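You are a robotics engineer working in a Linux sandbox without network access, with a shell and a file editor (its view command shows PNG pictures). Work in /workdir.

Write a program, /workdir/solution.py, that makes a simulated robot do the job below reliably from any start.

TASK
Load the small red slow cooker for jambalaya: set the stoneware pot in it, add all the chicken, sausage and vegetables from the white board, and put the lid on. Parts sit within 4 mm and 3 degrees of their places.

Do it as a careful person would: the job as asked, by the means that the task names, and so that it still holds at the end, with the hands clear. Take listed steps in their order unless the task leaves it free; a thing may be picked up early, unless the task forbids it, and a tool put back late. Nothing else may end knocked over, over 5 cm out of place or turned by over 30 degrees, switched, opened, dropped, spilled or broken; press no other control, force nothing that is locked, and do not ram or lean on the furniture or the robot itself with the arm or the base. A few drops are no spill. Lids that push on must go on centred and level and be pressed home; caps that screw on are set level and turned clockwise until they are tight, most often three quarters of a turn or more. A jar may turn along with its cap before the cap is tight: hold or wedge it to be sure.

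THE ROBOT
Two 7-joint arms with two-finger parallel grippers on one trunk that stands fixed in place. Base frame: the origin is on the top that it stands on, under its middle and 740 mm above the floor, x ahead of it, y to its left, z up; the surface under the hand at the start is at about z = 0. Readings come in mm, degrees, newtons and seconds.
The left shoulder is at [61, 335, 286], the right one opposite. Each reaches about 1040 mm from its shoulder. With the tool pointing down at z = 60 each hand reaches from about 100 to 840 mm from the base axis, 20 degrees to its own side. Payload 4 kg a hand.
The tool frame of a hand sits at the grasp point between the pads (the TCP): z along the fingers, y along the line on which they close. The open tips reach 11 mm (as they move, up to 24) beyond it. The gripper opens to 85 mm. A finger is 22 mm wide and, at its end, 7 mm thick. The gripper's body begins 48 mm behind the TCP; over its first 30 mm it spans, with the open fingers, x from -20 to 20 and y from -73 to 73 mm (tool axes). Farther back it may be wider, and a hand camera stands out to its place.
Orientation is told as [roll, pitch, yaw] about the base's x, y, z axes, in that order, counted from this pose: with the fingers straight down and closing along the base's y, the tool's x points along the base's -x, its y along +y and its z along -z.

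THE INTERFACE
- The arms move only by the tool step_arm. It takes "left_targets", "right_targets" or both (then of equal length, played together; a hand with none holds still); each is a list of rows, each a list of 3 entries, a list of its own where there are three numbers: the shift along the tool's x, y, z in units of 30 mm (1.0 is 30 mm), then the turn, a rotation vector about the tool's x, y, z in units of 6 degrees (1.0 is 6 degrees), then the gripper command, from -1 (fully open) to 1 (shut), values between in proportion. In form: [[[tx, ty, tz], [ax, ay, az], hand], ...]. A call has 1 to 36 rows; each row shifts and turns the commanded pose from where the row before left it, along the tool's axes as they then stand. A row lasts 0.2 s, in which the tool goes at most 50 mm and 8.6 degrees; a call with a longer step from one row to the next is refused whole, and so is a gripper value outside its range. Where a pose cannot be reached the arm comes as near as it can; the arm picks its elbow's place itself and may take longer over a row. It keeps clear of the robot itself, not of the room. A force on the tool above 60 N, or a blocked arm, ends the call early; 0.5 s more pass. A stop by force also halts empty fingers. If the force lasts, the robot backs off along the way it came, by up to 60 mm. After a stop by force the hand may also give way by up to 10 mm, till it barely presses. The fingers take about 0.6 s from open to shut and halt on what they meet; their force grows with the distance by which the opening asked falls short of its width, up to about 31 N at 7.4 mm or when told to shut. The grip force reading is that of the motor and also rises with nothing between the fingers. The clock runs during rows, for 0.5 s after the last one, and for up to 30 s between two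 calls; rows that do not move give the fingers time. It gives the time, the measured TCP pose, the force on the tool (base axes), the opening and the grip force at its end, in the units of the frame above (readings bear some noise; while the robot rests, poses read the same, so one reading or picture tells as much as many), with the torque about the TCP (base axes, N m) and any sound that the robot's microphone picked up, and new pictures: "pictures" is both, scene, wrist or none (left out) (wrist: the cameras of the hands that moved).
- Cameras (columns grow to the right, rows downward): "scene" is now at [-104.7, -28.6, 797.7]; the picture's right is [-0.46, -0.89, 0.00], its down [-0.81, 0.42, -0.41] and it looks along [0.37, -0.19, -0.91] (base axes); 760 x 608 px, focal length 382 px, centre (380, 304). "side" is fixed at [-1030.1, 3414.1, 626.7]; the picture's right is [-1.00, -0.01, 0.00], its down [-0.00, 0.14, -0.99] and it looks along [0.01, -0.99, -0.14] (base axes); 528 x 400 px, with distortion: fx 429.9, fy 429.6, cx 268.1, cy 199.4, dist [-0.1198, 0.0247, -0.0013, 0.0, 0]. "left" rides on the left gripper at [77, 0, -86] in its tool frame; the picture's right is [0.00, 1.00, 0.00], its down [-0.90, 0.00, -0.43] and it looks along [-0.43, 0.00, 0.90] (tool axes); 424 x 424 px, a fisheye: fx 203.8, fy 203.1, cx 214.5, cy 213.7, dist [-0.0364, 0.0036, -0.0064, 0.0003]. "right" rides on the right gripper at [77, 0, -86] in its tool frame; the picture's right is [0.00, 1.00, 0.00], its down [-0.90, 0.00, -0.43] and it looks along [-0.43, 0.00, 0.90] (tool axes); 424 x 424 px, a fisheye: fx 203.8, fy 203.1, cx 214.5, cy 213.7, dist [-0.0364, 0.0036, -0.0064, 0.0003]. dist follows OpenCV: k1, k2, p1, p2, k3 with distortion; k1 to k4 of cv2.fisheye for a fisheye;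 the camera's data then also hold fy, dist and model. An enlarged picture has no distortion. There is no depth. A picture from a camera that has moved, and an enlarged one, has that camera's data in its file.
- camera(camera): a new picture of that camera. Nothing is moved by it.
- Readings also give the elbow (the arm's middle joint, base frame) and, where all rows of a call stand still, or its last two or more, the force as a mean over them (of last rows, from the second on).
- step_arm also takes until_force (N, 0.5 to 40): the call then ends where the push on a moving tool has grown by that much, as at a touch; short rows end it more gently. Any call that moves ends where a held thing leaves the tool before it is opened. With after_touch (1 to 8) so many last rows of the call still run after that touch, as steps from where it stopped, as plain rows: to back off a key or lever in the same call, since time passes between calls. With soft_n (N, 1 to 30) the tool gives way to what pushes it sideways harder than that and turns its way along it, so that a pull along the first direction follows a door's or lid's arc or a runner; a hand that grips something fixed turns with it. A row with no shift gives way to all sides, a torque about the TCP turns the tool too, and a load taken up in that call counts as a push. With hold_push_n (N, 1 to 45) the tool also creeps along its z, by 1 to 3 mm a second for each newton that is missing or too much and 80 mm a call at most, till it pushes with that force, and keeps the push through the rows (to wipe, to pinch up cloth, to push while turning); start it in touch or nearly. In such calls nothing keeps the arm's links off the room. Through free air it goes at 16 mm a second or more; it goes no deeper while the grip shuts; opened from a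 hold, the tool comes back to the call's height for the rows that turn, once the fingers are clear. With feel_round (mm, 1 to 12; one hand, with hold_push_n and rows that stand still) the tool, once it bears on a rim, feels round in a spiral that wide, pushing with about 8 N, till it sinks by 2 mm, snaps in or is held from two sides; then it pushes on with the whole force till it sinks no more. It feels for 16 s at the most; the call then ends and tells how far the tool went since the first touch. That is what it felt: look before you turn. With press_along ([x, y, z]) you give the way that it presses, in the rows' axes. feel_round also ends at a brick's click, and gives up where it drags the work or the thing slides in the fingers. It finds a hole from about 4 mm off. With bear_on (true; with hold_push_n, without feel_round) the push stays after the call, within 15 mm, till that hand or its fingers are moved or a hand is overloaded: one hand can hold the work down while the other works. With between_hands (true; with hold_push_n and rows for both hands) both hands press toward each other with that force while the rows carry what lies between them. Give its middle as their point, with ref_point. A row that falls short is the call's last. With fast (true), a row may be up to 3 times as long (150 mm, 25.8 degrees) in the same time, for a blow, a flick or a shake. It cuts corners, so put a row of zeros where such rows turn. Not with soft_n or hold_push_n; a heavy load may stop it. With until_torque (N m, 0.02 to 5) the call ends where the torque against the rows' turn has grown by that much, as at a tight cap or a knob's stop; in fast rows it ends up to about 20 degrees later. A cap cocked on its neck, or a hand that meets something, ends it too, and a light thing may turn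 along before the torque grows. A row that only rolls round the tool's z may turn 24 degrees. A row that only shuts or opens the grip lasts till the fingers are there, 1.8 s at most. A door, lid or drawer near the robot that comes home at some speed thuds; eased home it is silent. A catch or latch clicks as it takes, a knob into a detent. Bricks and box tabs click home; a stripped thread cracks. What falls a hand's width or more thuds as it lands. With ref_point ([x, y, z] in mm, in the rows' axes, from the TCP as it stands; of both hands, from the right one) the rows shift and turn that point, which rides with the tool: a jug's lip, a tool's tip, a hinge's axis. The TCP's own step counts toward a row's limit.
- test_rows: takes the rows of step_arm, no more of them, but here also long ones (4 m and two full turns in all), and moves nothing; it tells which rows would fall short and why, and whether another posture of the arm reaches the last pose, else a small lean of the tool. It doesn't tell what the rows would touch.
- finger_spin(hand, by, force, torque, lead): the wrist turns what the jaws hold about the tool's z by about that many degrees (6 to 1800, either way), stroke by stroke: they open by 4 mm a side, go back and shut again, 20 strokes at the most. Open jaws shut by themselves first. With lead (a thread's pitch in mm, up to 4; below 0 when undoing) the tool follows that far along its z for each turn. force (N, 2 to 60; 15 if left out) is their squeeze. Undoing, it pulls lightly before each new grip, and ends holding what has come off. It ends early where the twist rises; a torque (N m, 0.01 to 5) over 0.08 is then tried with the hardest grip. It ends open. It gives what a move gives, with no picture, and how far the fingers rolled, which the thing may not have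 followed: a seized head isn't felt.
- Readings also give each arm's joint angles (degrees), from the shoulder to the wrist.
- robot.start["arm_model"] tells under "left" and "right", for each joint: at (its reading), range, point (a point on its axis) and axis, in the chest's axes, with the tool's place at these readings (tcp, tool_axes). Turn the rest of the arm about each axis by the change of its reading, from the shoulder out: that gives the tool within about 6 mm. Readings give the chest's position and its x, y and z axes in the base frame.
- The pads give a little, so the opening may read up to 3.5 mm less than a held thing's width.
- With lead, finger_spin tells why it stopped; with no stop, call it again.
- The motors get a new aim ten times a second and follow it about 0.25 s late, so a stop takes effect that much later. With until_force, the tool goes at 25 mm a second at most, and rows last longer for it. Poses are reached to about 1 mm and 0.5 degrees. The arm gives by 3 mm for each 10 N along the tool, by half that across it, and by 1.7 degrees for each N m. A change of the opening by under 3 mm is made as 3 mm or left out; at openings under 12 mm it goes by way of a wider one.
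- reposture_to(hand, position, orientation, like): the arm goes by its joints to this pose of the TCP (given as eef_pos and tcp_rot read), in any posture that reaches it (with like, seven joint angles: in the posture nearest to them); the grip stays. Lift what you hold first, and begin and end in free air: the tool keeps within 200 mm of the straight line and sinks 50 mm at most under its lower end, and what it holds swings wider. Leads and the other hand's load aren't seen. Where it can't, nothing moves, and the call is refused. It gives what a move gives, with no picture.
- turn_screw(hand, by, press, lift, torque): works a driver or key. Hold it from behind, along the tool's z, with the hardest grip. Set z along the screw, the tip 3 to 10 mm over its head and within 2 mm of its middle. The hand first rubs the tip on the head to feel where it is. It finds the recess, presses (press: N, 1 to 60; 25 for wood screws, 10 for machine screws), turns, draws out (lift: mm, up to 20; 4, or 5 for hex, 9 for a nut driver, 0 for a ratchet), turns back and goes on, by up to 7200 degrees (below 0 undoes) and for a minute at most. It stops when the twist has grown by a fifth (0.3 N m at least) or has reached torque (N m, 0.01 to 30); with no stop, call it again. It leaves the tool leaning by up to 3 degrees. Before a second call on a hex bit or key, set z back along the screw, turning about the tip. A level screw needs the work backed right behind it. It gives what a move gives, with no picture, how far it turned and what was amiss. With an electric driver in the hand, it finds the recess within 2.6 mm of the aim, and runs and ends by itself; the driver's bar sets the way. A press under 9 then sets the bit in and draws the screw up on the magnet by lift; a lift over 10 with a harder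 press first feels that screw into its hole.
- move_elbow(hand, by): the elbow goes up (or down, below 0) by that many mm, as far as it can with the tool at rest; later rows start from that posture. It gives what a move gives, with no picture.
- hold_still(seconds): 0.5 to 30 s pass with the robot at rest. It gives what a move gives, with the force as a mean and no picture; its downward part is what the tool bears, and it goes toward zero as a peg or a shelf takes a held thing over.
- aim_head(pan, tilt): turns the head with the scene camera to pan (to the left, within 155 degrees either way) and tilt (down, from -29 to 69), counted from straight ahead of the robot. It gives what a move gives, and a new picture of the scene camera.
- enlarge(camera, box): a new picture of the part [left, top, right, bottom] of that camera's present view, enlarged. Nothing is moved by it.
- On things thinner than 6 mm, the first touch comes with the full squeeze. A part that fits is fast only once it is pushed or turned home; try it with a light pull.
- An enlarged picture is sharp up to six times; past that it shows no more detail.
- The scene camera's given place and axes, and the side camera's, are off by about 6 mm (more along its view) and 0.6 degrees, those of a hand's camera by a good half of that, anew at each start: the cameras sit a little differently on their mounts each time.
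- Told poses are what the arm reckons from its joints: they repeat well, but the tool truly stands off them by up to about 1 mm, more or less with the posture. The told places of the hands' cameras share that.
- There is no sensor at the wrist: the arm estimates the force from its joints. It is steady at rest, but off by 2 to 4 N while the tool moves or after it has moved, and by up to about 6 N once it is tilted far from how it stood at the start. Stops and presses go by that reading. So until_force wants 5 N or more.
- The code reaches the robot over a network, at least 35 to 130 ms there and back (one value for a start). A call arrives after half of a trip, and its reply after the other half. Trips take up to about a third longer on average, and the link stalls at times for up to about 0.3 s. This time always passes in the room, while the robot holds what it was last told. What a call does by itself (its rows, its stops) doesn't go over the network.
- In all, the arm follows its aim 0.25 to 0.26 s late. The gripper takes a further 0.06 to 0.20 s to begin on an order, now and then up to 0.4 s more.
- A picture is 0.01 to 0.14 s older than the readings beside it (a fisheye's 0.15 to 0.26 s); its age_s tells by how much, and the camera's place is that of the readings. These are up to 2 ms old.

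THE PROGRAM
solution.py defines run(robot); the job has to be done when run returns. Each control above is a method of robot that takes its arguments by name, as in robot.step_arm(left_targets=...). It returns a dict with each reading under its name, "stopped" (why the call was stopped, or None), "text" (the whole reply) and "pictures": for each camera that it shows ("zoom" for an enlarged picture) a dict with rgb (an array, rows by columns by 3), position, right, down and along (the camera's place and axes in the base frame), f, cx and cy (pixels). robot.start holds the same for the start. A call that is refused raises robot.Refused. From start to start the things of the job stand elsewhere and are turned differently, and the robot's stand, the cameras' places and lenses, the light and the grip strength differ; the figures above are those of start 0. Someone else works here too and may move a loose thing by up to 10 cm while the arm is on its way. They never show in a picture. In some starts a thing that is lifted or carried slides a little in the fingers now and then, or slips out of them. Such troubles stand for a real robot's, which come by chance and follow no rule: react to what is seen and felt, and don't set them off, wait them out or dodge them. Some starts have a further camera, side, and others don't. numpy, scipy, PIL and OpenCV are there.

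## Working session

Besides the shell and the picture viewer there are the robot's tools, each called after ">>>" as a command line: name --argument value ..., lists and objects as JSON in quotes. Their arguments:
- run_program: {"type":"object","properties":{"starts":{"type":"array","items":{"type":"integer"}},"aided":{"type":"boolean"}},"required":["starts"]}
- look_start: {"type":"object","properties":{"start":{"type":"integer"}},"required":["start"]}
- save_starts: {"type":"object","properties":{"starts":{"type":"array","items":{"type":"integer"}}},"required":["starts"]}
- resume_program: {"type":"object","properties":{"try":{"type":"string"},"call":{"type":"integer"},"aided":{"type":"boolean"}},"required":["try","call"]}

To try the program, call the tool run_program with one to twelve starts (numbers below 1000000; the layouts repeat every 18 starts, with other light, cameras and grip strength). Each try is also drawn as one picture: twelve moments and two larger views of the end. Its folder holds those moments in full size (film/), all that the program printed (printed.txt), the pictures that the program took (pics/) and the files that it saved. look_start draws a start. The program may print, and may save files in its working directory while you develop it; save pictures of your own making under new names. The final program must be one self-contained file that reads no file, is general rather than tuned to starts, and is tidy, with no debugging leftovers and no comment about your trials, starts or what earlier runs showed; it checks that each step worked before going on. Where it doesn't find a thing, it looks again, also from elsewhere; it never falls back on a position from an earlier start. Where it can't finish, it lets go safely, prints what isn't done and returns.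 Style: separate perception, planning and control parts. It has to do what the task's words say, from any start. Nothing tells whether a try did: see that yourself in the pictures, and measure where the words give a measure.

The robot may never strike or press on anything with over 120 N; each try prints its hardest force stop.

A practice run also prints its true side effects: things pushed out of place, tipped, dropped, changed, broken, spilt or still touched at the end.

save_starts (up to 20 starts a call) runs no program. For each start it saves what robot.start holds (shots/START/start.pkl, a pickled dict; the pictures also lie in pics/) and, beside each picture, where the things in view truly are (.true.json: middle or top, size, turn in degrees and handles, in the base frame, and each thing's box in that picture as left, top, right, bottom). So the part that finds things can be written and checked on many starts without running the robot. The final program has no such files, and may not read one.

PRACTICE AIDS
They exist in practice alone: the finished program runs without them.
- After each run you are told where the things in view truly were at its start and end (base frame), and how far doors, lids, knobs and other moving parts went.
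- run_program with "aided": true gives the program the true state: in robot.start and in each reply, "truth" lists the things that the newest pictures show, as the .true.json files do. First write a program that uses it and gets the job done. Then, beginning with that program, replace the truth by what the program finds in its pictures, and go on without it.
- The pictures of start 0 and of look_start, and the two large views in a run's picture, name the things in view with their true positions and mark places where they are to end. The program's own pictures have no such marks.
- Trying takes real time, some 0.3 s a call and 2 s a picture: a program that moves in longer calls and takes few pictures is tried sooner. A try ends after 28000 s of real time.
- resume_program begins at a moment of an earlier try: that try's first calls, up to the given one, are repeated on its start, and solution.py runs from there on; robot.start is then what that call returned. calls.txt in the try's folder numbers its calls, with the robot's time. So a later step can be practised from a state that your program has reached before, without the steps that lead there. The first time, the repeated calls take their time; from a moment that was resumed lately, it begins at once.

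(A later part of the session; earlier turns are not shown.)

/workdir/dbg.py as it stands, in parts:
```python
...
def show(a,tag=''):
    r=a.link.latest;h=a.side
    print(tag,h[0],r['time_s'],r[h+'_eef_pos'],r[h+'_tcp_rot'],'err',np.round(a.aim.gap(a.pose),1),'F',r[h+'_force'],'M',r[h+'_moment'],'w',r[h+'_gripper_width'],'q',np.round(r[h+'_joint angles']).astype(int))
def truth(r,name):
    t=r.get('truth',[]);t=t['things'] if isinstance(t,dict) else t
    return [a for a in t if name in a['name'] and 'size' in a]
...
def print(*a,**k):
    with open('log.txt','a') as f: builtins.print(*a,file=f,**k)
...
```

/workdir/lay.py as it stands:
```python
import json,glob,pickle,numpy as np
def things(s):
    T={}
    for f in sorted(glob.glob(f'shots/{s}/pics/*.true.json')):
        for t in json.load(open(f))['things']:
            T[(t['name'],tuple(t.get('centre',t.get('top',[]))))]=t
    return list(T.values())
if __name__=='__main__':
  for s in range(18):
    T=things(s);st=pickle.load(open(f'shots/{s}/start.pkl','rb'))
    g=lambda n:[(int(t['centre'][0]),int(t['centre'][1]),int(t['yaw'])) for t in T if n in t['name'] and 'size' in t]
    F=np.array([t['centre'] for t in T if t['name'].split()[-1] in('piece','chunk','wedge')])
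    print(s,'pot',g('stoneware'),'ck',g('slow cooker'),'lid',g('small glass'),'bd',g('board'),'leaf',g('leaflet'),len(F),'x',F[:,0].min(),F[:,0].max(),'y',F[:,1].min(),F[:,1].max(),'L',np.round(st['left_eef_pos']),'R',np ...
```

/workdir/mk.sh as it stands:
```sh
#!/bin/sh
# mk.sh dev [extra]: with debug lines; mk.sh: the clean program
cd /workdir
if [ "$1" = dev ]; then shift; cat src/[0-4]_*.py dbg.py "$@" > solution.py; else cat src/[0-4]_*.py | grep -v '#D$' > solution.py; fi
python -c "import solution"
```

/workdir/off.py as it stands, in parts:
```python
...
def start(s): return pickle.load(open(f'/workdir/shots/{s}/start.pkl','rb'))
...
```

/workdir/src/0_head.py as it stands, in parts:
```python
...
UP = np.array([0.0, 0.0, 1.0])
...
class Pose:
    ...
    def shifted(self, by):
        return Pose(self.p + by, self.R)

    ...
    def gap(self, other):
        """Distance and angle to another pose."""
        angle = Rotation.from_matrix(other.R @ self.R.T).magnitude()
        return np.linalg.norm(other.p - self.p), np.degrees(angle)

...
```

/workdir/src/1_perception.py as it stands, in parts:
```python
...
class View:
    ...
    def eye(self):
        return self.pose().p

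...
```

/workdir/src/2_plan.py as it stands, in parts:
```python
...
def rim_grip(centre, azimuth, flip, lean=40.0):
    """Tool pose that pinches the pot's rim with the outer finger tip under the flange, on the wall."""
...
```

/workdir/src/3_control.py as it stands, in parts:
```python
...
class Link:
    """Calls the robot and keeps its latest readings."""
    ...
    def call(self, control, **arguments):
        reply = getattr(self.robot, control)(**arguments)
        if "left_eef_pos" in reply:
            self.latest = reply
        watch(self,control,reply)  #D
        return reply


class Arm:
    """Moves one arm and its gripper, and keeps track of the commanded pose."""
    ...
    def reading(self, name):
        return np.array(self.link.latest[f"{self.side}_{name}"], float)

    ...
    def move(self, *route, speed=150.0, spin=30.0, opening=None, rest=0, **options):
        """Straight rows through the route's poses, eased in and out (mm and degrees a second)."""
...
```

View /workdir/v/a.png

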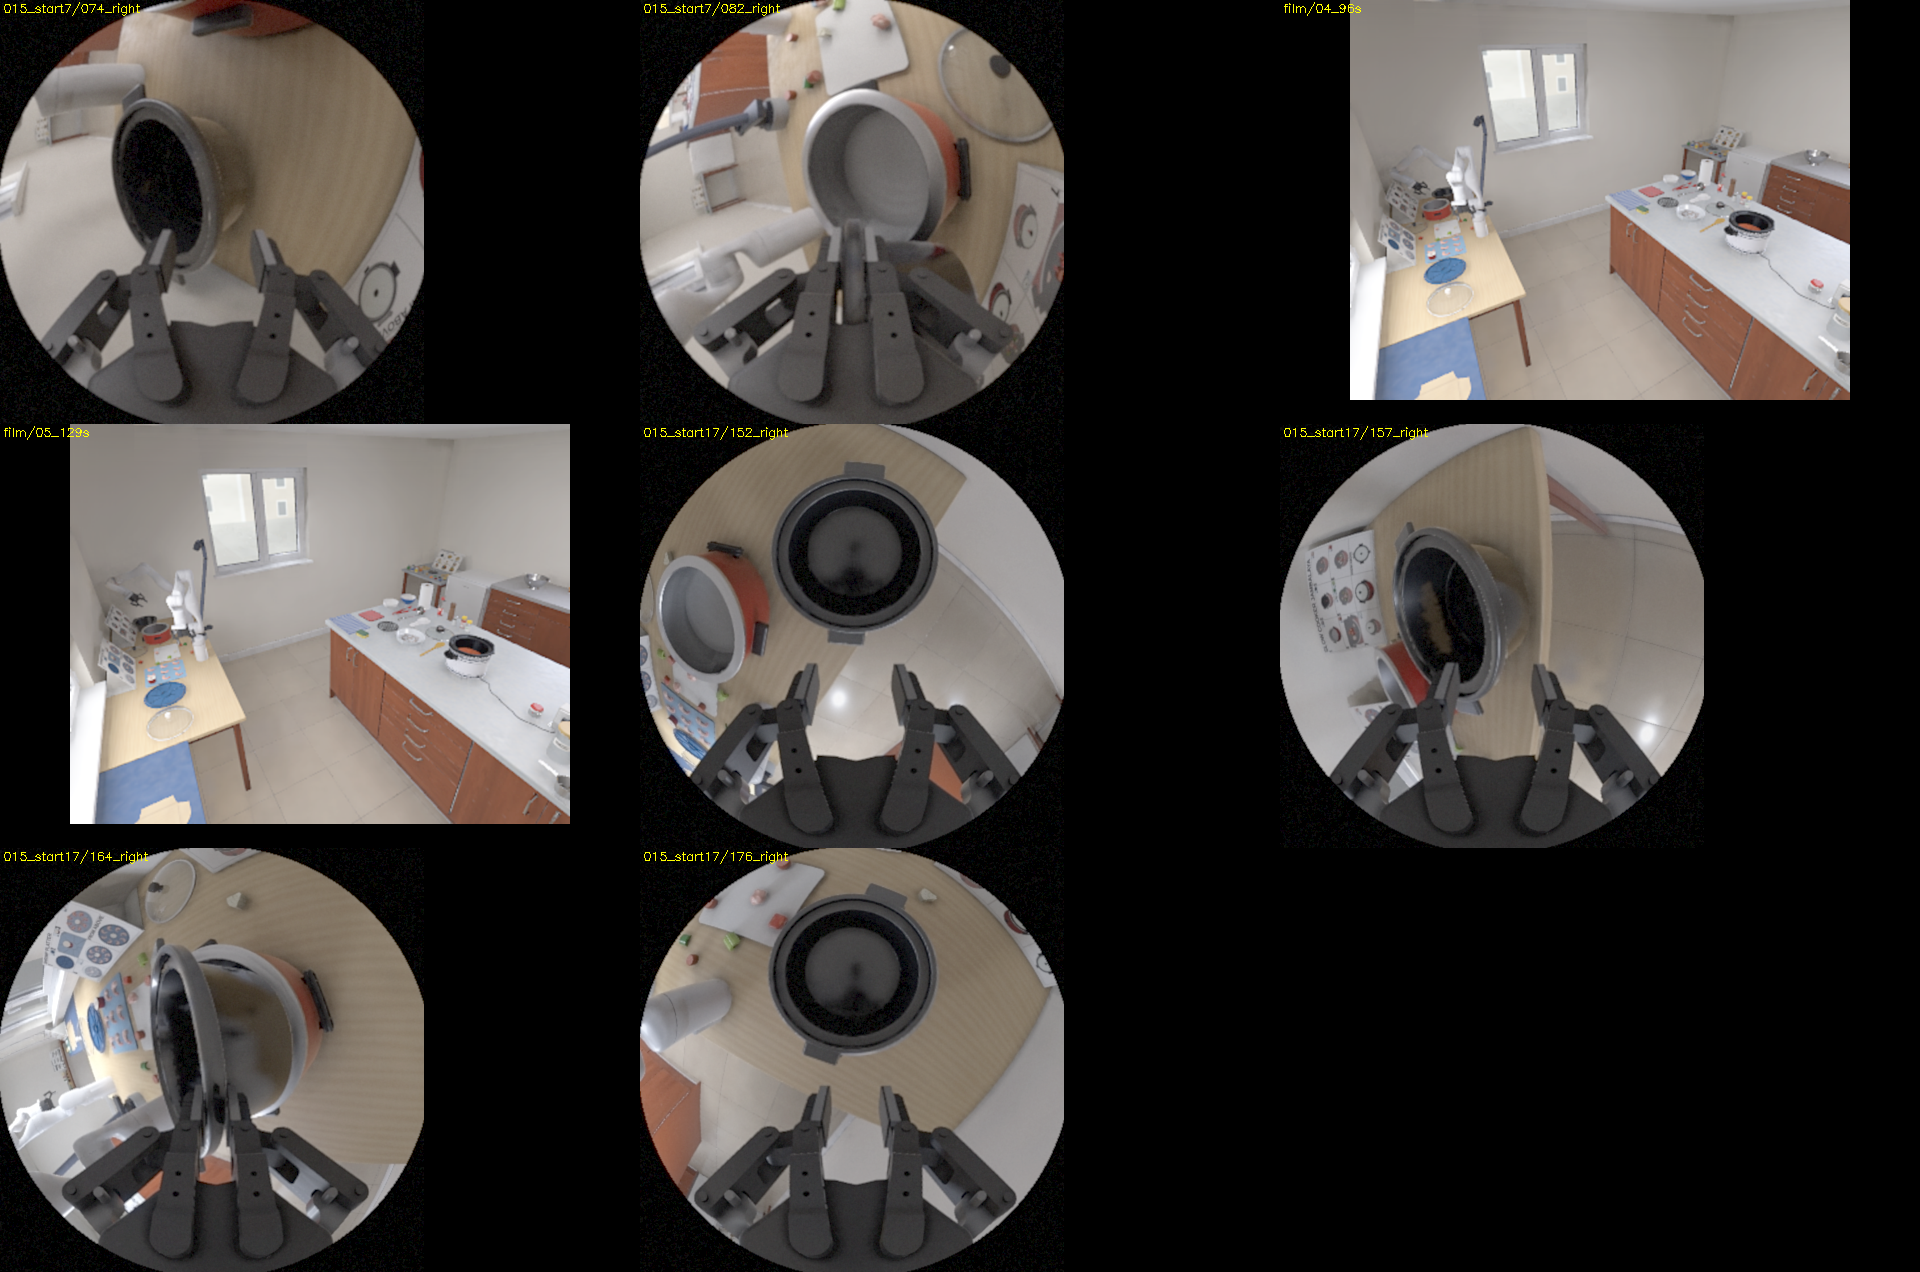

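```bash
cd /workdir && ls -lat *.py *.sh old* 2>/dev/null | head -40; ls runs | tr '\n' ' '; cat off.py; for f in exp*.py; do echo "== $f"; wc -l $f; done
```

```text
-rw-r--r-- 1 agent agent 81606 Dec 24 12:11 solution.py
-rwxr-xr-x 1 agent agent   260 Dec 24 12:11 lg.sh
-rw-r--r-- 1 agent agent  2174 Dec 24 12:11 dbg.py
-rw-r--r-- 1 agent agent   486 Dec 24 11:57 exp.py
-rw-r--r-- 1 agent agent  1727 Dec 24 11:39 off.py
-rwxr-xr-x 1 agent agent   249 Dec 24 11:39 mk.sh
-rw-r--r-- 1 agent agent  1436 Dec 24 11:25 t1.py
-rw-r--r-- 1 agent agent  1187 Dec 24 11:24 t2.py
-rw-r--r-- 1 agent agent  2113 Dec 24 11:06 col.py
-rw-r--r-- 1 agent agent   840 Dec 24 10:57 lay.py
-rw-r--r-- 1 agent agent 22175 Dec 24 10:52 core.py
-rw-r--r-- 1 agent agent  2250 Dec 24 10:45 kin.py
-rw-r--r-- 1 agent agent  4026 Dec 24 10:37 xlib.py
-rw-r--r-- 1 agent agent   716 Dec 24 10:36 mont.py
-rw-r--r-- 1 agent agent  2045 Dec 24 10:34 tools.py
-rw-r--r-- 1 agent agent   941 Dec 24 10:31 summ.py
002_start0 003_start0 004_start5 005_start5 006_start5 007_start5 008_start5 011_start18 011_start34 012_start11 012_start13 012_start19 012_start20 012_start21 012_start24 012_start26 012_start32 012_start35 012_start40 013_start0 013_start17 013_start5 014_start5 015_start16 015_start17 015_start5 015_start7 import numpy as np,cv2,os,pickle,json,glob,time
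exec(''.join(l for n in('0_head','1_perception','2_plan','3_control','4_task') for l in open(f'/workdir/src/{n}.py') if os.environ.get('D') and 'print' in l or not l.rstrip().endswith('#D')))
from lay import things
np.set_printoptions(precision=1,suppress=True,linewidth=200)
STARTS=sorted(int(s) for s in os.listdir('/workdir/shots'))
def start(s): return pickle.load(open(f'/workdir/shots/{s}/start.pkl','rb'))
def alltrue(s):
    T={}
    for k in STARTS:
        if k%18==s%18:
            for t in things(k):
                if 'size' in t and not any(n==t['name'] and np.linalg.norm(np.array(c)-t['centre'])<6 for n,c in T): T[(t['name'],tuple(t['centre']))]=t
    return list(T.values())
def tr(T,n): return [t for t in T if n in t['name']]
def paint(c):
    l=np.nan_to_num(c,nan=-5)+[4.5,0,-.33]
    return np.clip(np.exp(l@np.linalg.inv(COLOUR_AXES).T),0,255).astype(np.uint8)[::-1,::-1,::-1].copy()
def loadpic(f):
    d=json.load(open(f.replace('.png','.json')));d['rgb']=cv2.imread(f)[:,:,::-1].copy();return d
def loadrun(d):
    s=int(d.split('start')[-1]);cams={h:Camera() for h in SIDES};out=[]
    fs=[f for f in sorted(glob.glob(d+'/pics/*.png'),key=lambda f:int(os.path.basename(f).split('_')[0])) if f.endswith(('left.png','right.png'))]
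    m=json.load(open(d+'/meta.json'));tags=['start']*2+m['tags']
    for f,t in zip(fs,tags):
        h='left' if 'left' in f else 'right';v=View(loadpic(f),cams[h]);v.tag=t;v.side=h;v.file=f;out.append(v)
    return s,out,m['things']
RUNS=[d for d in sorted(glob.glob('/workdir/runs/01[123]_*')) if os.path.exists(d+'/meta.json')]
def food(T): return [t for t in T if t['name'].split()[-1] in('piece','chunk','wedge')]
== exp.py
8 exp.py
```

```bash
cd /workdir && cat exp.py; for r in 002_start0 003_start0 004_start5 005_start5 006_start5 007_start5 008_start5; do echo "== $r"; cat runs/$r/log.txt runs/$r/printed.txt 2>/dev/null | cut -c1-170 | head -24; done
```

```text
def run(robot):
    link=Link(robot)
    robot.start.setdefault('chest axes',np.eye(3).tolist())
    R=Arm(link,'right');R.opening=R.width;w=round(R.width)
    show(R,'start');print(R.reading('grasp_force'))
    for o in list(range(w-9,14,-3))+[24,30,36]:
        R.grip(o,2);a=(R.width,float(R.reading('grasp_force')),link.latest['time_s'])
        link.call('hold_still',seconds=.5);print(o,a,R.width,float(R.reading('grasp_force')),link.latest['text'].split('right_gripper')[1][:0])
== 002_start0
['Refused', 'start']
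3.04 times; it has an f, cx and cy of its own {'position': array([-104.7,  -28.6,  797.7]), 'right': array([-0.4589, -0.8885,  0.    ]), 'down': array([-0.8097,  0.4182, 
time_s: 2.5
left_eef_pos: [345.3, 149.7, 384.7]
left_tcp_rot: [0.0, 0.0, 0.1]
left_force: [0.0, 0.2, -0.2]
left_moment: [-0.01, -0.01, 0.02]
left_gripper_width: 85.1
left_grasp_force: 0.1
left_joint angles: [10.7, 4.1, -23.2, 88.3, 1.6, 87.9, 146.0]
left_elbow: [88.0, 330.9, 705.9]
right_eef_pos: [420.5, -419.6, 330.3]
right_tcp_rot: [0.0, 0.0, 0.1]
right_force: [-0.8, -1.0, -0.7]
right_moment: [-0.05, -0.07, -0.14]
right_gripper_width: 85.1
right_grasp_force: 0.0
right_joint angles: [-68.0, 26.6, -81.0, 91.2, 26.4, 84.9, 165.7]
right_elbow: [118.0, -503.0, 664.9]
right joints allow a turn about the tool's z of: [360.0, -40.0]
chest position: [0.1, -0.1, 285.9]
chest axes: [[1.0, 0.0, 0.0], [0.0, 1.0, 0.0], [0.0, 0.0, 1.0]]
head pan, tilt: [-27.3, 65.7]
1.17 times; it has an f, cx and cy of its own {'position': array([ 343.8, -419. ,  416.8]), 'right': array([-0.003 ,  1.    ,  0.0012]), 'down': array([0.9026, 0.0021, 0.
== 003_start0
elbow r 1.9 [490.3, -233.8, 322.2] [0.0, -0.1, 0.1] F [-0.3, 0.0, 0.0] M [-0.1, -0.04, -0.02] w 85.1 0.0 q [-10.9, 21.6, -34.7, 80.9, 12.3, 81.1, 156.4] el [208.0, -365.0
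 r 3.7 [419.6, -420.7, 330.2] [0.1, -0.2, 0.2] F [1.3, 1.0, -0.1] M [-0.19, 0.2, 0.05] w 85.1 0.0 q [-64.1, 18.9, -67.0, 91.5, 17.5, 81.0, 175.7] el [109.0, -452.0, 686.0
 r 4.9 [359.2, -470.0, 259.7] [0.1, -0.1, 0.1] F [-1.0, 0.2, -0.2] M [-0.04, -0.08, -0.04] w 85.1 0.1 q [-85.7, 25.5, -82.8, 107.6, 26.8, 71.0, 174.5] el [62.0, -506.0, 6
elbow r 5.8 [359.7, -470.0, 260.1] [0.0, 0.0, 0.1] F [-0.7, 0.1, -0.1] M [-0.02, -0.04, -0.05] w 85.1 0.1 q [-85.4, 25.4, -82.6, 107.4, 26.8, 71.1, 174.5] el [63.1, -505.
 r 7.3 [399.6, -330.2, 300.1] [-0.1, -0.1, 0.1] F [0.1, 0.4, -1.4] M [-0.26, 0.1, -0.23] w 85.1 0.1 q [-61.2, 25.6, -86.2, 100.7, 26.2, 78.8, 150.0] el [135.0, -489.9, 66
 r 9.4 [359.6, -469.9, 259.7] [0.0, 0.0, 0.1] F [0.6, 0.4, -0.6] M [-0.23, 0.15, -0.01] w 85.1 0.0 q [-84.8, 37.3, -95.0, 107.4, 37.9, 79.1, 160.3] el [70.0, -580.0, 624.
 r 11.7 [420.1, -199.2, 329.7] [-0.1, 0.0, 0.1] F [-1.5, -0.3, 0.5] M [-0.11, -0.21, -0.03] w 85.1 0.0 q [-31.3, 27.8, -79.0, 89.4, 27.4, 85.5, 131.5] el [217.1, -438.1, 
 l 13.1 [330.1, 129.4, 249.5] [0.3, 30.1, 0.0] F [0.0, 1.8, 3.0] M [-0.13, -0.16, 0.33] w 85.1 0.1 q [10.2, 29.1, -23.1, 89.5, -4.6, 89.2, 148.1] el [260.9, 300.1, 655.1]
 l 14.8 [149.8, 199.8, 300.2] [-0.2, -0.3, -0.1] F [-1.3, 0.7, 0.5] M [0.14, -0.08, 0.14] w 85.1 0.1 q [9.7, -24.5, -25.2, 123.0, -10.3, 79.2, 149.1] el [-114.0, 365.9, 6
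 l 16.2 [111.8, 177.3, 224.2] [-18.9, 0.1, 0.1] F [0.1, 0.7, 1.1] M [0.2, 0.31, 0.12] w 85.1 0.0 q [23.5, -30.8, -8.3, 144.9, -24.3, 57.9, 160.5] el [-135.8, 421.1, 647.0
 l 17.9 [262.9, 146.9, 321.5] [5.8, 0.2, 0.2] F [0.4, -0.3, -0.7] M [0.1, 0.19, 0.14] w 85.1 0.1 q [19.5, -0.5, -26.1, 104.6, 3.7, 80.2, 133.4] el [55.9, 338.1, 706.9] le
 r 19.6 [350.7, -150.4, 330.4] [0.0, -0.1, 0.2] F [-1.0, 0.5, 0.1] M [-0.2, -0.1, -0.08] w 85.1 0.0 q [-29.9, 21.1, -83.2, 95.8, 21.2, 82.1, 124.3] el [180.8, -412.0, 681
 l 25.1 [362.3, 94.0, 345.7] [-54.0, 0.2, -0.2] F [-1.7, 1.2, 0.1] M [0.03, 0.13, 0.14] w 85.1 0.1 q [116.0, -51.7, 71.4, 119.8, 10.6, 41.3, 138.7] el [212.1, 618.9, 551.
 r 27.4 [350.7, -150.7, 329.9] [0.2, -0.2, 60.1] F [-0.4, 0.0, 0.2] M [-0.24, -0.01, 0.01] w 85.1 0.1 q [-27.3, 37.7, -101.7, 96.0, 36.7, 92.2, 164.5] el [278.1, -458.1, 
 r 32.1 [351.0, -150.4, 330.0] [-0.1, -0.1, -89.8] F [-0.6, 0.4, -0.5] M [-0.28, -0.19, -0.05] w 85.1 0.0 q [-18.9, 10.9, -59.7, 95.9, 9.6, 78.8, 48.0] el [128.0, -362.1,
 l 34.4 [362.7, 143.5, 351.1] [5.8, 0.0, 0.1] F [0.0, 0.6, 1.0] M [-0.07, -0.12, 0.17] w 85.1 0.2 q [155.8, -20.1, 101.0, 91.1, 23.0, 90.1, 123.9] el [192.0, 375.0, 682.9
test left [84, 42, 12] [0. 0. 0.] left hand would fall short: row 1 (row 1: joint 1 at its end (1 is at the shoulder); short by 199.0 mm and 0.0 degrees; another posture 
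test left [84, 42, 12] [ 0.  0. 90.] left hand would fall short: row 1 (row 1: joint 1 at its end (1 is at the shoulder); short by 199.0 mm and 42.0 degrees; another post
test left [84, 42, 12] [  0.   0. -90.] left hand would fall short: row 1 (row 1: joint 1 at its end (1 is at the shoulder); short by 199.0 mm and 42.0 degrees; another p
test left [84, 42, 12] [   0.    0. -150.] left hand would fall short: row 1 (row 1: joint 1 at its end (1 is at the shoulder); short by 199.0 mm and 70.0 degrees; anothe
test left [84, 42, 12] [ 0. 20.  0.] left hand would fall short: row 1 (row 1: joint 1 at its end (1 is at the shoulder); short by 173.0 mm and 8.0 degrees; another postu
test left [84, 42, 12] [ 0. 40.  0.] left hand would fall short: row 1 (row 1: joint 1 at its end (1 is at the shoulder); short by 132.0 mm and 12.0 degrees; another post
test left [49, 135, 12] [0. 0. 0.] left hand would fall short: row 1 (row 1: joint 1 at its end (1 is at the shoulder); short by 143.0 mm and 0.0 degrees; no clear postur
test left [3, 93, 12] [  0.   0. -90.] left hand would fall short: row 1 (row 1: joint 1 at its end (1 is at the shoulder); short by 198.0 mm and 38.0 degrees; another po
== 004_start5
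 l 1.2 [419.8, 0.1, 300.3] [0.0, 0.1, 0.0] F [-1.7, 0.4, 0.4] M [0.02, -0.23, 0.01] w 85.1 0.1 q [42.9, 25.2, 0.9, 75.2, -0.5, 79.7, 138.0] el [194.9, 212.0, 666.0] 
 l 3.5 [480.5, -60.0, 230.3] [-49.7, -0.3, -0.1] F [-2.0, -1.6, 0.0] M [0.5, -0.24, 0.1] w 85.1 0.0 q [-13.0, 43.3, -53.5, 100.8, -23.4, 27.9, 174.9] el [336.1, 402.0, 59
 r 5.6 [399.9, -450.7, 299.6] [-0.2, 0.2, -59.3] F [-0.9, 1.3, 0.5] M [-0.27, -0.15, 0.09] w 85.1 0.1 q [98.2, -30.5, 88.8, 100.4, 30.8, 81.9, 106.2] el [101.1, -534.0, 6
 r 7.2 [406.0, -559.7, 199.3] [-0.2, 0.2, -59.3] F [-0.5, 1.3, 0.7] M [-0.11, -0.11, 0.04] w 64.0 0.1 q [97.3, -43.6, 100.6, 103.1, 45.0, 73.5, 111.8] el [108.7, -611.9, 
 r 9.0 [405.4, -558.7, 99.3] [-0.2, 0.1, -59.3] F [-1.0, 0.6, -0.3] M [-0.12, -0.09, 0.12] w 64.3 0.1 q [102.0, -51.2, 110.3, 111.0, 56.2, 61.8, 103.7] el [140.9, -643.9,
 r 10.8 [405.9, -559.2, 99.7] [-0.4, 0.0, -59.0] F [-2.5, -0.9, 0.8] M [0.02, -0.27, 0.13] w 42.9 33.7 q [102.3, -50.8, 110.9, 110.9, 55.8, 61.5, 104.4] el [143.0, -642.0
base r 12.5 [406.0, -559.4, 100.0] [-0.4, 0.0, -58.8] F [0.6, 1.4, -0.6] M [-0.46, 0.02, 0.06] w 42.2 33.9 q [102.4, -50.7, 110.9, 110.9, 55.9, 61.5, 104.5] el [143.0, -6
 r 13.9 [405.4, -559.5, 102.2] [0.1, 0.0, -58.9] F [-1.8, -0.5, -7.1] M [0.01, -0.31, 0.08] w 42.2 33.4 q [101.7, -50.7, 110.3, 111.0, 55.6, 61.4, 104.9] el [139.0, -642.
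 r 15.3 [405.8, -559.2, 107.8] [0.6, -0.1, -59.1] F [-1.0, 0.8, -7.4] M [0.11, -0.44, -0.06] w 42.2 32.9 q [100.9, -50.2, 109.4, 111.0, 55.0, 61.5, 105.1] el [133.9, -641
 r 17.0 [405.9, -559.4, 116.7] [1.3, -0.1, -59.0] F [0.0, 1.5, -7.8] M [0.24, -0.7, -0.09] w 41.9 32.5 q [99.8, -49.7, 108.0, 110.7, 53.9, 62.1, 106.1] el [127.1, -640.1,
 r 19.2 [406.0, -559.1, 140.0] [0.6, -0.1, -59.0] F [-1.4, 0.2, -8.2] M [0.29, -0.72, -0.08] w 41.9 31.4 q [99.2, -47.9, 105.7, 108.8, 51.3, 65.5, 107.6] el [122.9, -632.
 r 20.3 [407.4, -558.8, 154.8] [0.2, 0.0, -58.7] F [1.5, 2.4, -0.6] M [0.11, -0.18, -0.14] w 28.8 33.3 q [99.1, -47.0, 104.3, 107.3, 49.7, 67.8, 108.7] el [121.1, -627.0,
held r 21.9 [407.6, -558.6, 154.5] [0.1, 0.0, -58.8] F [1.0, 1.7, -0.8] M [-0.07, -0.13, -0.09] w 28.8 33.9 q [99.3, -47.0, 104.4, 107.2, 49.8, 67.9, 108.6] el [122.1, -6
[{'name': 'black stoneware pot', 'centre': [322.0, -610.0, 67.0], 'size': [254.0, 216.0, 96.0], 'yaw': 31.0, 'tilt': 15, 'foot_top_z': [-12.0, 145.0], 'handles': [[216.0,
[{'name': 'black stoneware pot', 'centre': [322.0, -610.0, 67.0], 'size': [254.0, 216.0, 96.0], 'yaw': 31.0, 'tilt': 15, 'foot_top_z': [-12.0, 145.0], 'handles': [[216.0,
held r 27.7 [407.5, -558.7, 154.4] [0.1, 0.0, -58.8] F [0.9, 1.7, -0.9] M [-0.09, -0.11, -0.08] w 28.8 33.7 q [99.3, -47.0, 104.4, 107.2, 49.8, 67.9, 108.6] el [122.1, -6
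[{'name': 'black stoneware pot', 'centre': [322.0, -610.0, 66.0], 'size': [254.0, 216.0, 96.0], 'yaw': 31.0, 'tilt': 15, 'foot_top_z': [-12.0, 145.0], 'handles': [[215.0,
 r 30.5 [406.6, -559.6, 111.4] [-0.8, -0.1, -58.9] F [-3.1, 1.8, 27.4] M [0.16, 0.68, 0.04] w 28.8 33.7 q [101.9, -50.6, 108.8, 110.0, 55.3, 64.0, 104.4] el [139.9, -640.
 r 32.7 [406.3, -559.8, 110.7] [-0.9, -0.1, -59.0] F [0.1, -0.2, -0.2] M [0.18, 0.01, 0.2] w 64.3 0.2 q [102.0, -50.7, 108.8, 110.0, 55.4, 64.1, 104.2] el [140.0, -641.8,
 r 33.9 [405.3, -559.1, 200.0] [0.3, -0.1, -59.0] F [-1.1, 1.3, -0.2] M [-0.16, -0.29, -0.04] w 64.3 0.0 q [96.6, -43.9, 99.4, 103.6, 45.5, 73.4, 111.6] el [106.1, -614.1
== 005_start5
 l 2.4 [400.6, 99.8, 329.9] [0.0, 0.2, 0.0] F [-1.2, 0.4, 0.1] M [0.0, -0.17, -0.03] w 85.1 0.1 q [35.1, 14.1, 1.6, 85.9, -0.5, 80.2, 146.6] el [146.9, 276.0, 694.0] 
 r 4.6 [400.6, -289.9, 330.1] [0.2, 0.0, -60.2] F [-1.3, 1.8, -0.5] M [-0.21, -0.28, 0.09] w 85.1 0.0 q [116.1, -16.7, 93.7, 99.0, 17.0, 80.1, 94.6] el [120.9, -428.0, 69
 r 6.0 [354.3, -367.8, 300.0] [0.0, 0.2, -90.3] F [-1.2, 1.6, -0.1] M [-0.25, -0.11, 0.07] w 85.1 0.1 q [79.4, -11.7, 76.5, 109.9, 11.7, 73.2, 83.2] el [56.1, -410.0, 699
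 r 8.4 [329.8, -559.5, 300.0] [-0.1, 0.0, -60.2] F [-0.6, 0.2, 0.7] M [-0.03, -0.02, -0.02] w 85.1 0.0 q [77.1, -35.6, 82.0, 101.5, 35.4, 85.3, 119.5] el [16.9, -565.9, 6
 r 10.1 [353.0, -599.8, 260.8] [0.0, 0.0, -60.2] F [-0.4, -0.4, -0.4] M [0.14, -0.1, 0.04] w 85.1 0.0 q [83.5, -40.8, 90.9, 99.5, 41.3, 82.2, 120.7] el [41.0, -599.9, 608
 r 12.6 [400.4, -451.5, 399.2] [0.0, 0.0, -60.3] F [0.0, 1.2, -0.2] M [-0.17, 0.04, -0.04] w 85.1 0.0 q [97.2, -25.7, 85.7, 84.3, 25.8, 97.0, 111.1] el [93.0, -504.0, 668
 l 14.7 [300.2, 0.1, 300.4] [0.1, 0.1, 0.0] F [-2.0, -1.3, 0.9] M [0.34, -0.37, -0.06] w 85.1 0.0 q [51.7, 14.6, -2.5, 90.7, 0.6, 74.8, 125.6] el [130.0, 250.1, 693.0] 
test left [ 233.71890141 -193.18577926  222.31692544] [-87.  18. -17.] every row is in reach ['stopped', 'every row is in reach', 'truth', 'pictures']
test left [ 233.71890141 -193.18577926  122.31692544] [-87.  18. -17.] every row is in reach ['stopped', 'every row is in reach', 'truth', 'pictures']
repo l 26.7 [234.6, -193.2, 223.0] [-87.5, 18.2, -17.0] F [-1.6, -0.4, -0.5] M [0.44, 0.1, 0.14] w 85.1 0.0 q [5.9, 67.4, -50.5, 123.0, -108.9, 43.6, -95.0] el [444.8, 29
 l 28.2 [233.8, -192.7, 122.3] [-87.6, 18.2, -17.1] F [-1.9, 0.1, -0.7] M [0.43, 0.11, 0.25] w 85.1 0.0 q [8.4, 81.4, -43.0, 118.1, -103.7, 47.0, -86.9] el [472.2, 276.0,
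== 006_start5
path 1 travel None dq 154.94490267045563 dt 10.9 qerr [ 4.5 -0.2  4.2  0.2  0.3 -0.1 -0.5]
goto l 10.9 [329.9, 250.3, 329.8] [0.0, 0.1, -179.9] aimerr [0.4 0.1] F [-0.4, 0.5, 1.2] M [0.14, -0.09, -0.04] w 85.1 0.2 q [20.9, -3.7, 4.3, 105.9, 0.3, 77.7, -16.7] 
plan 0.24613547325134277 170
(148, 1, 59.0, np.float64(21.01347083973192)) 21.0 [-142.8   34.6  -48.7  132.7  -28.2   31.7   32.6] [-98.1  34.8 -58.5 138.2 -19.5  31.7  28.1]
(148, -1, 59.0, np.float64(21.01347083973192)) 21.0 [-126.2   27.3  -24.7  133.3  -45.8   40.8 -127.7] [ -89.5   28.3  -44.6  138.5  -33.2   36.4 -135.7]
(148, 1, 59.0, np.float64(21.01347083973192)) 21.0 [-126.2   27.3  -24.7  133.3  -45.8   40.8   52.3] [-89.5  28.4 -44.6 138.4 -33.2  36.4  44.3]
(148, -1, 59.0, np.float64(21.01347083973192)) 21.0 [-107.1   24.6    0.1  134.   -54.2   49.6 -117.3] [ -75.    23.2  -24.7  138.9  -43.4   43.1 -122.9]
(148, 1, 59.0, np.float64(21.01347083973192)) 21.0 [-107.1   24.7    0.1  133.9  -54.2   49.6   62.7] [-75.   23.2 -24.7 138.9 -43.4  43.1  57.1]
(28, -1, 59.0, np.float64(21.01347083973191)) 21.0 [ 33.8  44.   50.8 109.5   6.   54.  -23.1] [ 91.1  31.6  40.9 125.5  21.5  49.1 -40.4]
(28, -1, 59.0, np.float64(21.01347083973191)) 21.0 [ 18.   36.9  25.2 109.   24.3  58.3 -42.8] [ 62.3  27.2   1.5 124.4  38.1  59.1 -61.9]
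(28, 1, 59.0, np.float64(21.01347083973191)) 21.0 [ 18.1  36.9  25.2 109.   24.3  58.3 137.2] [ 62.4  27.2   1.5 124.4  38.1  59.1 118.1]
(28, -1, 59.0, np.float64(21.01347083973191)) 21.0 [-30.6  46.7 -49.4 107.   57.1  88.1 -78. ] [ 19.9  44.7 -61.7 123.   56.4  88.2 -89.8]
(28, 1, 59.0, np.float64(21.01347083973191)) 21.0 [-30.5  46.7 -49.4 107.1  57.1  88.  102. ] [ 19.9  44.7 -61.7 123.   56.4  88.2  90.2]
path 1 travel None dq 253.03156817075939 dt 15.8 qerr [ 0.9 -0.7  1.6  0.1 -1.6  0.4  2.1]
goto r 28.1 [173.9, -611.2, 138.0] [-39.9, 0.2, 89.2] aimerr [0.8 0.3] F [0.2, -0.5, -0.5] M [-0.06, -0.26, 0.35] w 49.9 0.1 q [-141.9, 33.9, -47.1, 132.8, -29.8, 32.1, 3
at r 30.1 [220.3, -612.0, 84.4] [-40.0, 0.1, 88.9] aimerr [1.1 0.1] F [0.0, -0.5, -1.2] M [-0.05, -0.2, 0.48] w 49.9 0.1 q [-132.4, 46.5, -48.5, 136.6, -34.0, 12.7, 36.3]
shut r 31.7 [219.3, -611.7, 85.1] [-38.9, 0.3, 89.0] aimerr [0.7 1.1] F [0.4, 0.8, 1.2] M [0.03, 0.4, 0.52] w 19.5 33.6 q [-131.4, 45.1, -48.0, 136.7, -34.1, 12.8, 35.6] 
[0.4 0.7 1.5]
[{'name': 'black stoneware pot', 'centre': [314.0, -616.0, 49.0], 'size': [254.0, 216.0, 96.0], 'yaw': 30.0, 'tilt': 0, 'foot_top_z': [0.0, 98.0], 'handles': [[212.0, -67
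lift r 34.5 [218.9, -613.2, 92.7] [-39.5, 0.1, 88.8] aimerr [1.  0.6] F [0.2, -0.5, -10.2] M [0.0, 0.55, 0.23] w 19.5 33.6 q [-132.3, 43.9, -48.3, 136.3, -34.1, 14.9, 35.
[{'name': 'black stoneware pot', 'centre': [314.0, -616.0, 57.0], 'size': [254.0, 216.0, 96.0], 'yaw': 30.0, 'tilt': 1, 'foot_top_z': [6.0, 107.0], 'handles': [[211.0, -6
lift r 36.8 [219.3, -611.9, 109.5] [-39.7, -0.1, 88.8] aimerr [0.6 0.4] F [-0.9, -1.5, -9.8] M [0.05, 0.63, 0.39] w 19.5 33.9 q [-133.2, 40.4, -49.0, 135.8, -34.4, 18.7, 
[{'name': 'black stoneware pot', 'centre': [315.0, -616.0, 74.0], 'size': [254.0, 216.0, 96.0], 'yaw': 29.0, 'tilt': 1, 'foot_top_z': [23.0, 125.0], 'handles': [[211.0, -
hold r 41.4 [219.3, -612.0, 109.4] [-39.7, -0.1, 88.8] aimerr [0.6 0.4] F [-0.8, -1.5, -9.8] M [0.04, 0.63, 0.39] w 19.5 33.6 q [-133.2, 40.4, -49.0, 135.8, -34.4, 18.7, 
== 007_start5
resume keys ['chest axes', 'pictures', 'arm_model'] []
 r 54.8 [311.9, -371.5, 235.7] [-40.0, 0.0, 147.9] aimerr [0.7 0.1] F [-1.4, -0.2, -10.5] M [-0.76, 0.03, 0.01] w 19.5 33.8 q [-113.6, 17.2, -69.3, 130.1, -28.1, 56.1, 30
low r 57.2 [305.8, -368.4, 156.7] [-40.5, -0.3, 148.9] aimerr [3.7 1.1] F [-8.4, -2.0, -6.2] M [-0.49, 0.24, 0.82] w 19.5 33.7 q [-98.7, 31.5, -57.1, 137.6, -22.9, 36.2, 
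       black stoneware pot [357.0, -287.0, 123.0] 90.0 2 [[356.0, -406.0, 161.0], [356.0, -170.0, 169.0]]
stopped in row 6 (right hand): the force on the tool changed by as much as was asked; the commanded pose now lies on the row's line, as far along as the tool got
touch r 59.1 [305.0, -369.5, 148.5] [-40.8, -0.1, 149.2] aimerr [0. 0.] F [-4.3, -2.9, -7.8] M [-0.64, 0.13, 0.43] w 19.5 33.6 q [-97.8, 33.3, -55.9, 138.2, -22.3, 34.3, 
       black stoneware pot [355.0, -287.0, 115.0] 90.0 2 [[355.0, -407.0, 153.0], [354.0, -171.0, 161.0]]
back r 60.4 [304.8, -368.9, 150.9] [-40.3, -0.3, 149.3] aimerr [0.9 0.6] F [-3.6, -2.2, -9.9] M [-0.86, 0.36, 0.41] w 19.5 33.6 q [-97.6, 32.4, -56.1, 138.0, -22.4, 35.0,
tilt r 62.2 [305.1, -368.2, 152.8] [-38.9, -0.2, 149.2] aimerr [1.1 0.1] F [-4.5, -3.3, -8.1] M [-0.51, 0.08, 0.43] w 19.5 33.9 q [-97.2, 30.5, -56.5, 138.0, -22.7, 35.2,
       black stoneware pot [355.0, -287.0, 116.0] 90.0 0 [[355.0, -406.0, 158.0], [355.0, -170.0, 159.0]]
tilt r 64.1 [305.5, -367.9, 152.9] [-36.9, 0.0, 149.3] aimerr [0.6 0.2] F [-5.3, -3.9, -7.5] M [-0.51, 0.0, 0.44] w 19.5 33.9 q [-96.1, 28.4, -56.6, 138.2, -22.8, 34.9, 3
       black stoneware pot [355.0, -288.0, 113.0] 90.0 2 [[356.0, -405.0, 158.0], [355.0, -169.0, 152.0]]
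tilt r 65.9 [305.5, -366.7, 154.1] [-35.1, -0.3, 149.4] aimerr [1.6 0.4] F [-5.6, -3.7, -7.4] M [-0.34, -0.15, 0.41] w 19.5 33.2 q [-94.7, 26.2, -56.5, 138.0, -22.7, 35.3
       black stoneware pot [354.0, -288.0, 111.0] 90.0 4 [[356.0, -404.0, 159.0], [355.0, -168.0, 148.0]]
tilt r 67.8 [305.8, -366.4, 154.6] [-33.4, -0.3, 149.5] aimerr [1.5 0.7] F [-6.0, -3.3, -7.5] M [-0.42, -0.17, 0.31] w 19.5 33.6 q [-93.4, 24.4, -56.4, 137.9, -22.5, 35.5
       black stoneware pot [353.0, -289.0, 109.0] 90.0 5 [[357.0, -403.0, 160.0], [355.0, -168.0, 142.0]]
open r 70.8 [310.0, -362.5, 156.6] [-32.5, -0.3, 148.9] aimerr [1.1 0.4] F [-4.4, -4.4, -4.1] M [0.03, -0.36, 0.1] w 34.6 3.5 q [-92.1, 23.0, -56.7, 138.0, -23.5, 35.1, 2
       black stoneware pot [353.0, -289.0, 97.0] 91.0 8 [[358.0, -401.0, 154.0], [353.0, -167.0, 124.0]]
open r 73.5 [312.3, -358.4, 159.5] [-32.5, -0.3, 148.9] aimerr [0.9 0.4] F [-3.9, -4.3, -4.7] M [0.07, -0.34, 0.16] w 46.1 3.2 q [-91.9, 22.3, -57.4, 137.9, -24.3, 35.3, 
       black stoneware pot [352.0, -289.0, 97.0] 91.0 8 [[358.0, -401.0, 152.0], [354.0, -166.0, 125.0]]
out r 75.0 [310.3, -361.5, 159.5] [-32.6, -0.2, 148.9] aimerr [1.9 0.3] F [-1.2, -2.0, -5.3] M [0.06, -0.27, 0.2] w 45.4 1.6 q [-92.6, 22.4, -57.2, 137.8, -24.0, 35.7, 26
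       black stoneware pot [350.0, -291.0, 97.0] 91.0 8 [[356.0, -404.0, 152.0], [351.0, -169.0, 127.0]]
out r 76.4 [307.4, -366.3, 159.3] [-32.6, -0.2, 148.9] aimerr [1.5 0.3] F [-1.1, -2.0, -5.9] M [0.07, -0.31, 0.18] w 45.4 1.9 q [-93.5, 22.5, -56.8, 137.6, -23.4, 36.4, 2
       black stoneware pot [351.0, -290.0, 94.0] 91.0 6 [[355.0, -404.0, 146.0], [351.0, -169.0, 125.0]]
== 008_start5
resume keys ['chest axes', 'pictures', 'arm_model'] []
 r 54.8 [311.9, -371.5, 235.7] [-40.0, 0.0, 147.9] aimerr [0.7 0.1] F [-1.4, -0.2, -10.5] M [-0.76, 0.03, 0.01] w 19.5 33.8 q [-113.6, 17.2, -69.3, 130.1, -28.1, 56.1, 30
low r 57.8 [293.4, -369.3, 156.0] [-40.1, 0.0, 147.9] aimerr [0.2 0.1] F [-0.3, -1.0, -9.7] M [-0.64, 0.17, 0.22] w 19.5 33.7 q [-102.0, 30.5, -57.7, 139.4, -23.1, 36.0, 
       black stoneware pot [346.0, -290.0, 121.0] 88.0 1 [[343.0, -408.0, 161.0], [350.0, -173.0, 166.0]]
stopped in row 8 (right hand): the force on the tool changed by as much as was asked; the commanded pose now lies on the row's line, as far along as the tool got
touch r 60.1 [292.5, -369.8, 145.6] [-40.0, 0.0, 147.9] aimerr [0. 0.] F [-1.3, -0.8, -7.9] M [-0.68, 0.0, 0.2] w 19.5 33.0 q [-100.4, 32.4, -55.9, 140.2, -22.5, 33.4, 34
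       black stoneware pot [345.0, -290.0, 111.0] 88.0 1 [[342.0, -409.0, 150.0], [348.0, -173.0, 156.0]]
back r 61.4 [293.6, -368.9, 148.6] [-40.1, -0.1, 147.9] aimerr [1.4 0.1] F [-1.3, -0.5, -10.8] M [-0.65, -0.06, 0.11] w 19.5 33.1 q [-100.6, 31.8, -56.4, 139.9, -22.9, 34
tilt r 63.4 [294.0, -368.4, 149.1] [-37.7, -0.1, 148.1] aimerr [1.3 0.3] F [-1.2, -0.7, -11.5] M [-0.55, -0.1, 0.08] w 19.5 33.5 q [-99.1, 29.2, -56.5, 139.9, -23.0, 34.1
       black stoneware pot [346.0, -289.0, 111.0] 89.0 1 [[344.0, -407.0, 154.0], [349.0, -171.0, 152.0]]
tilt r 65.4 [294.6, -368.0, 150.4] [-35.2, 0.1, 148.0] aimerr [1.4 0.2] F [-0.7, -0.7, -11.4] M [-0.56, 0.01, 0.03] w 19.5 33.6 q [-97.9, 26.2, -57.0, 140.2, -23.4, 34.0,
       black stoneware pot [346.0, -291.0, 107.0] 88.0 3 [[344.0, -406.0, 156.0], [351.0, -171.0, 144.0]]
tilt r 67.5 [294.7, -366.8, 150.7] [-32.8, 0.0, 148.3] aimerr [1.2 0.5] F [-1.1, -0.8, -11.1] M [-0.54, 0.04, -0.03] w 19.5 33.4 q [-96.0, 23.6, -56.9, 140.0, -23.2, 34.2
       black stoneware pot [344.0, -291.0, 104.0] 89.0 6 [[345.0, -405.0, 156.0], [349.0, -170.0, 136.0]]
open r 69.9 [297.4, -364.7, 153.2] [-32.7, 0.1, 148.3] aimerr [1.7 0.5] F [-3.1, -5.8, -5.7] M [-0.01, -0.31, -0.01] w 34.6 3.1 q [-95.7, 22.9, -57.4, 139.9, -23.8, 34.4,
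       black stoneware pot [348.0, -286.0, 91.0] 89.0 5 [[348.0, -401.0, 141.0], [353.0, -165.0, 126.0]]
out r 71.4 [295.6, -366.3, 152.4] [-32.8, 0.0, 148.3] aimerr [2.5 0.5] F [-1.1, -2.8, -5.8] M [0.04, -0.22, 0.03] w 33.6 1.8 q [-96.1, 23.2, -57.1, 139.8, -23.5, 34.6, 28
       black stoneware pot [346.0, -287.0, 91.0] 89.0 5 [[346.0, -402.0, 141.0], [351.0, -167.0, 126.0]]
out r 72.9 [293.2, -370.5, 153.1] [-32.8, 0.0, 148.3] aimerr [2.5 0.5] F [-0.5, -1.9, -3.6] M [-0.08, -0.09, 0.1] w 33.6 0.9 q [-97.0, 23.1, -56.8, 139.5, -23.0, 35.4, 29
       black stoneware pot [346.0, -287.0, 88.0] 89.0 3 [[346.0, -403.0, 136.0], [350.0, -167.0, 126.0]]
out r 74.3 [290.4, -374.5, 152.8] [-32.8, 0.0, 148.3] aimerr [2.6 0.5] F [-0.5, -0.8, -4.4] M [-0.09, -0.2, -0.04] w 33.6 0.8 q [-97.8, 23.2, -56.4, 139.3, -22.4, 36.0, 3
       black stoneware pot [346.0, -288.0, 87.0] 89.0 2 [[344.0, -405.0, 132.0], [349.0, -169.0, 126.0]]
out r 75.8 [287.6, -378.8, 153.1] [-32.9, 0.0, 148.2] aimerr [2.3 0.5] F [-0.3, -0.8, -0.1] M [0.04, -0.15, 0.01] w 33.3 0.1 q [-98.7, 23.3, -56.1, 139.1, -21.9, 36.7, 30
       black stoneware pot [344.0, -290.0, 84.0] 89.0 0 [[342.0, -408.0, 127.0], [346.0, -172.0, 127.0]]
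```

```bash
cd /workdir && cat > exp.py <<'E'
def potline(link,tag=''):
    r=link.call('camera',camera='right');T=truth(r,'stoneware')
    if not T: r=link.call('camera',camera='scene');T=truth(r,'stoneware')
    t=T[0] if T else None
    print('      pot',tag,t and (t['centre'],t['yaw'],'tilt',t['tilt'],t['foot_top_z']));return t
def mk(robot):
    link=Link(robot)
    robot.start.setdefault('chest axes',np.eye(3).tolist())
    return link,Arm(link,'right')
def run(robot):
    link,R=mk(robot);R.opening=0
    R.aim=rim_grip(np.array([263.8,-494.1,0]),105.8+78+180,1)
    if R.aim.gap(R.pose)[1]>10: R.aim=rim_grip(np.array([263.8,-494.1,0]),105.8+78+180,-1)
    show(R,'start');print(R.reading('grasp_force'));potline(link)
    for dz in (5,5,10,20,30,40,36):
        t=R.move(R.aim.shifted(dz*UP),speed=60);show(R,f'lift {t} {R.reading("grasp_force")}');potline(link)
    for k in range(2):
        link.call('hold_still',seconds=3);show(R,'hold');potline(link)
E
./mk.sh dev exp.py; sed -i 's/^    if reply.get(.pictures.): link.seen=reply;print(.*$/    if reply.get("pictures"): link.seen=reply;link.pics=getattr(link,"pics",[])+[link.n]/' dbg.py; grep -n "link.seen" dbg.py; ./mk.sh dev exp.py
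```

```text
12:    if reply.get("pictures"): link.seen=reply;link.pics=getattr(link,"pics",[])+[link.n]
16:    r=job.link.seen;n={'cooker':'slow cooker','pot':'stoneware','lid':'small glass','piece':''}[what]
```

>>> resume_program --try "015_start7" --call 61 --aided true

```text
start 7: the program ran to its end; ended at 119 s after 19 calls; force stops 0; side effects: jam pot is still touched; picture: runs/016_start7/film.png
truly, at the start (base frame, mm): small red slow cooker middle [356.0, -190.0, 59.0], turned -90.0 degrees; black stoneware pot middle [264.0, -494.0, 48.0], turned 106.0 degrees; chicken piece middle [248.0, 259.0, 17.0], turned -91.0 degrees; chicken piece middle [379.0, 82.0, 20.0], turned 100.0 degrees; tomato chunk middle [504.0, 150.0, 10.0], turned -42.0 degrees; tomato chunk middle [130.0, -141.0, 10.0], turned -179.0 degrees; celery piece middle [387.0, 243.0, 13.0], turned -156.0 degrees; celery piece middle [296.0, 201.0, 17.0], turned -107.0 degrees; bell pepper piece middle [154.0, 35.0, 9.0], turned -114.0 degrees; onion wedge middle [245.0, 130.0, 18.0], turned 126.0 degrees; sausage piece middle [118.0, 207.0, 12.0], turned 13.0 degrees; sausage piece middle [83.0, 28.0, 12.0], turned -48.0 degrees; sausage piece middle [185.0, 36.0, 14.0], turned -93.0 degrees; small glass lid middle [539.0, -57.0, 26.0], turned -92.0 degrees; cooked shrimp middle [436.0, 314.0, 16.0], turned -6.0 degrees; cooked shrimp middle [346.0, 315.0, 16.0], turned -11.0 degrees
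truly, at the end (base frame, mm): small red slow cooker middle [356.0, -190.0, 59.0], turned -90.0 degrees; black stoneware pot middle [318.0, -488.0, 117.0], turned 100.0 degrees; chicken piece middle [248.0, 259.0, 17.0], turned -91.0 degrees; chicken piece middle [379.0, 82.0, 20.0], turned 100.0 degrees; tomato chunk middle [504.0, 150.0, 10.0], turned -42.0 degrees; tomato chunk middle [130.0, -141.0, 10.0], turned -179.0 degrees; celery piece middle [387.0, 243.0, 13.0], turned -156.0 degrees; celery piece middle [296.0, 201.0, 17.0], turned -107.0 degrees; bell pepper piece middle [154.0, 35.0, 9.0], turned -114.0 degrees; onion wedge middle [245.0, 130.0, 18.0], turned 126.0 degrees; sausage piece middle [118.0, 207.0, 12.0], turned 13.0 degrees; sausage piece middle [83.0, 28.0, 12.0], turned -48.0 degrees; sausage piece middle [185.0, 36.0, 14.0], turned -93.0 degrees; small glass lid middle [539.0, -57.0, 26.0], turned -92.0 degrees; jambalaya leaflet middle [616.0, -400.0, 133.0], turned -96.0 degrees; cooked shrimp middle [258.0, 481.0, 16.0], turned -21.0 degrees
truly, parts that move: small cooker dial turns from 0 (shut) to 180 (open) degrees: 0 at the start, 0 to 0 on the way, 0 at the end
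```

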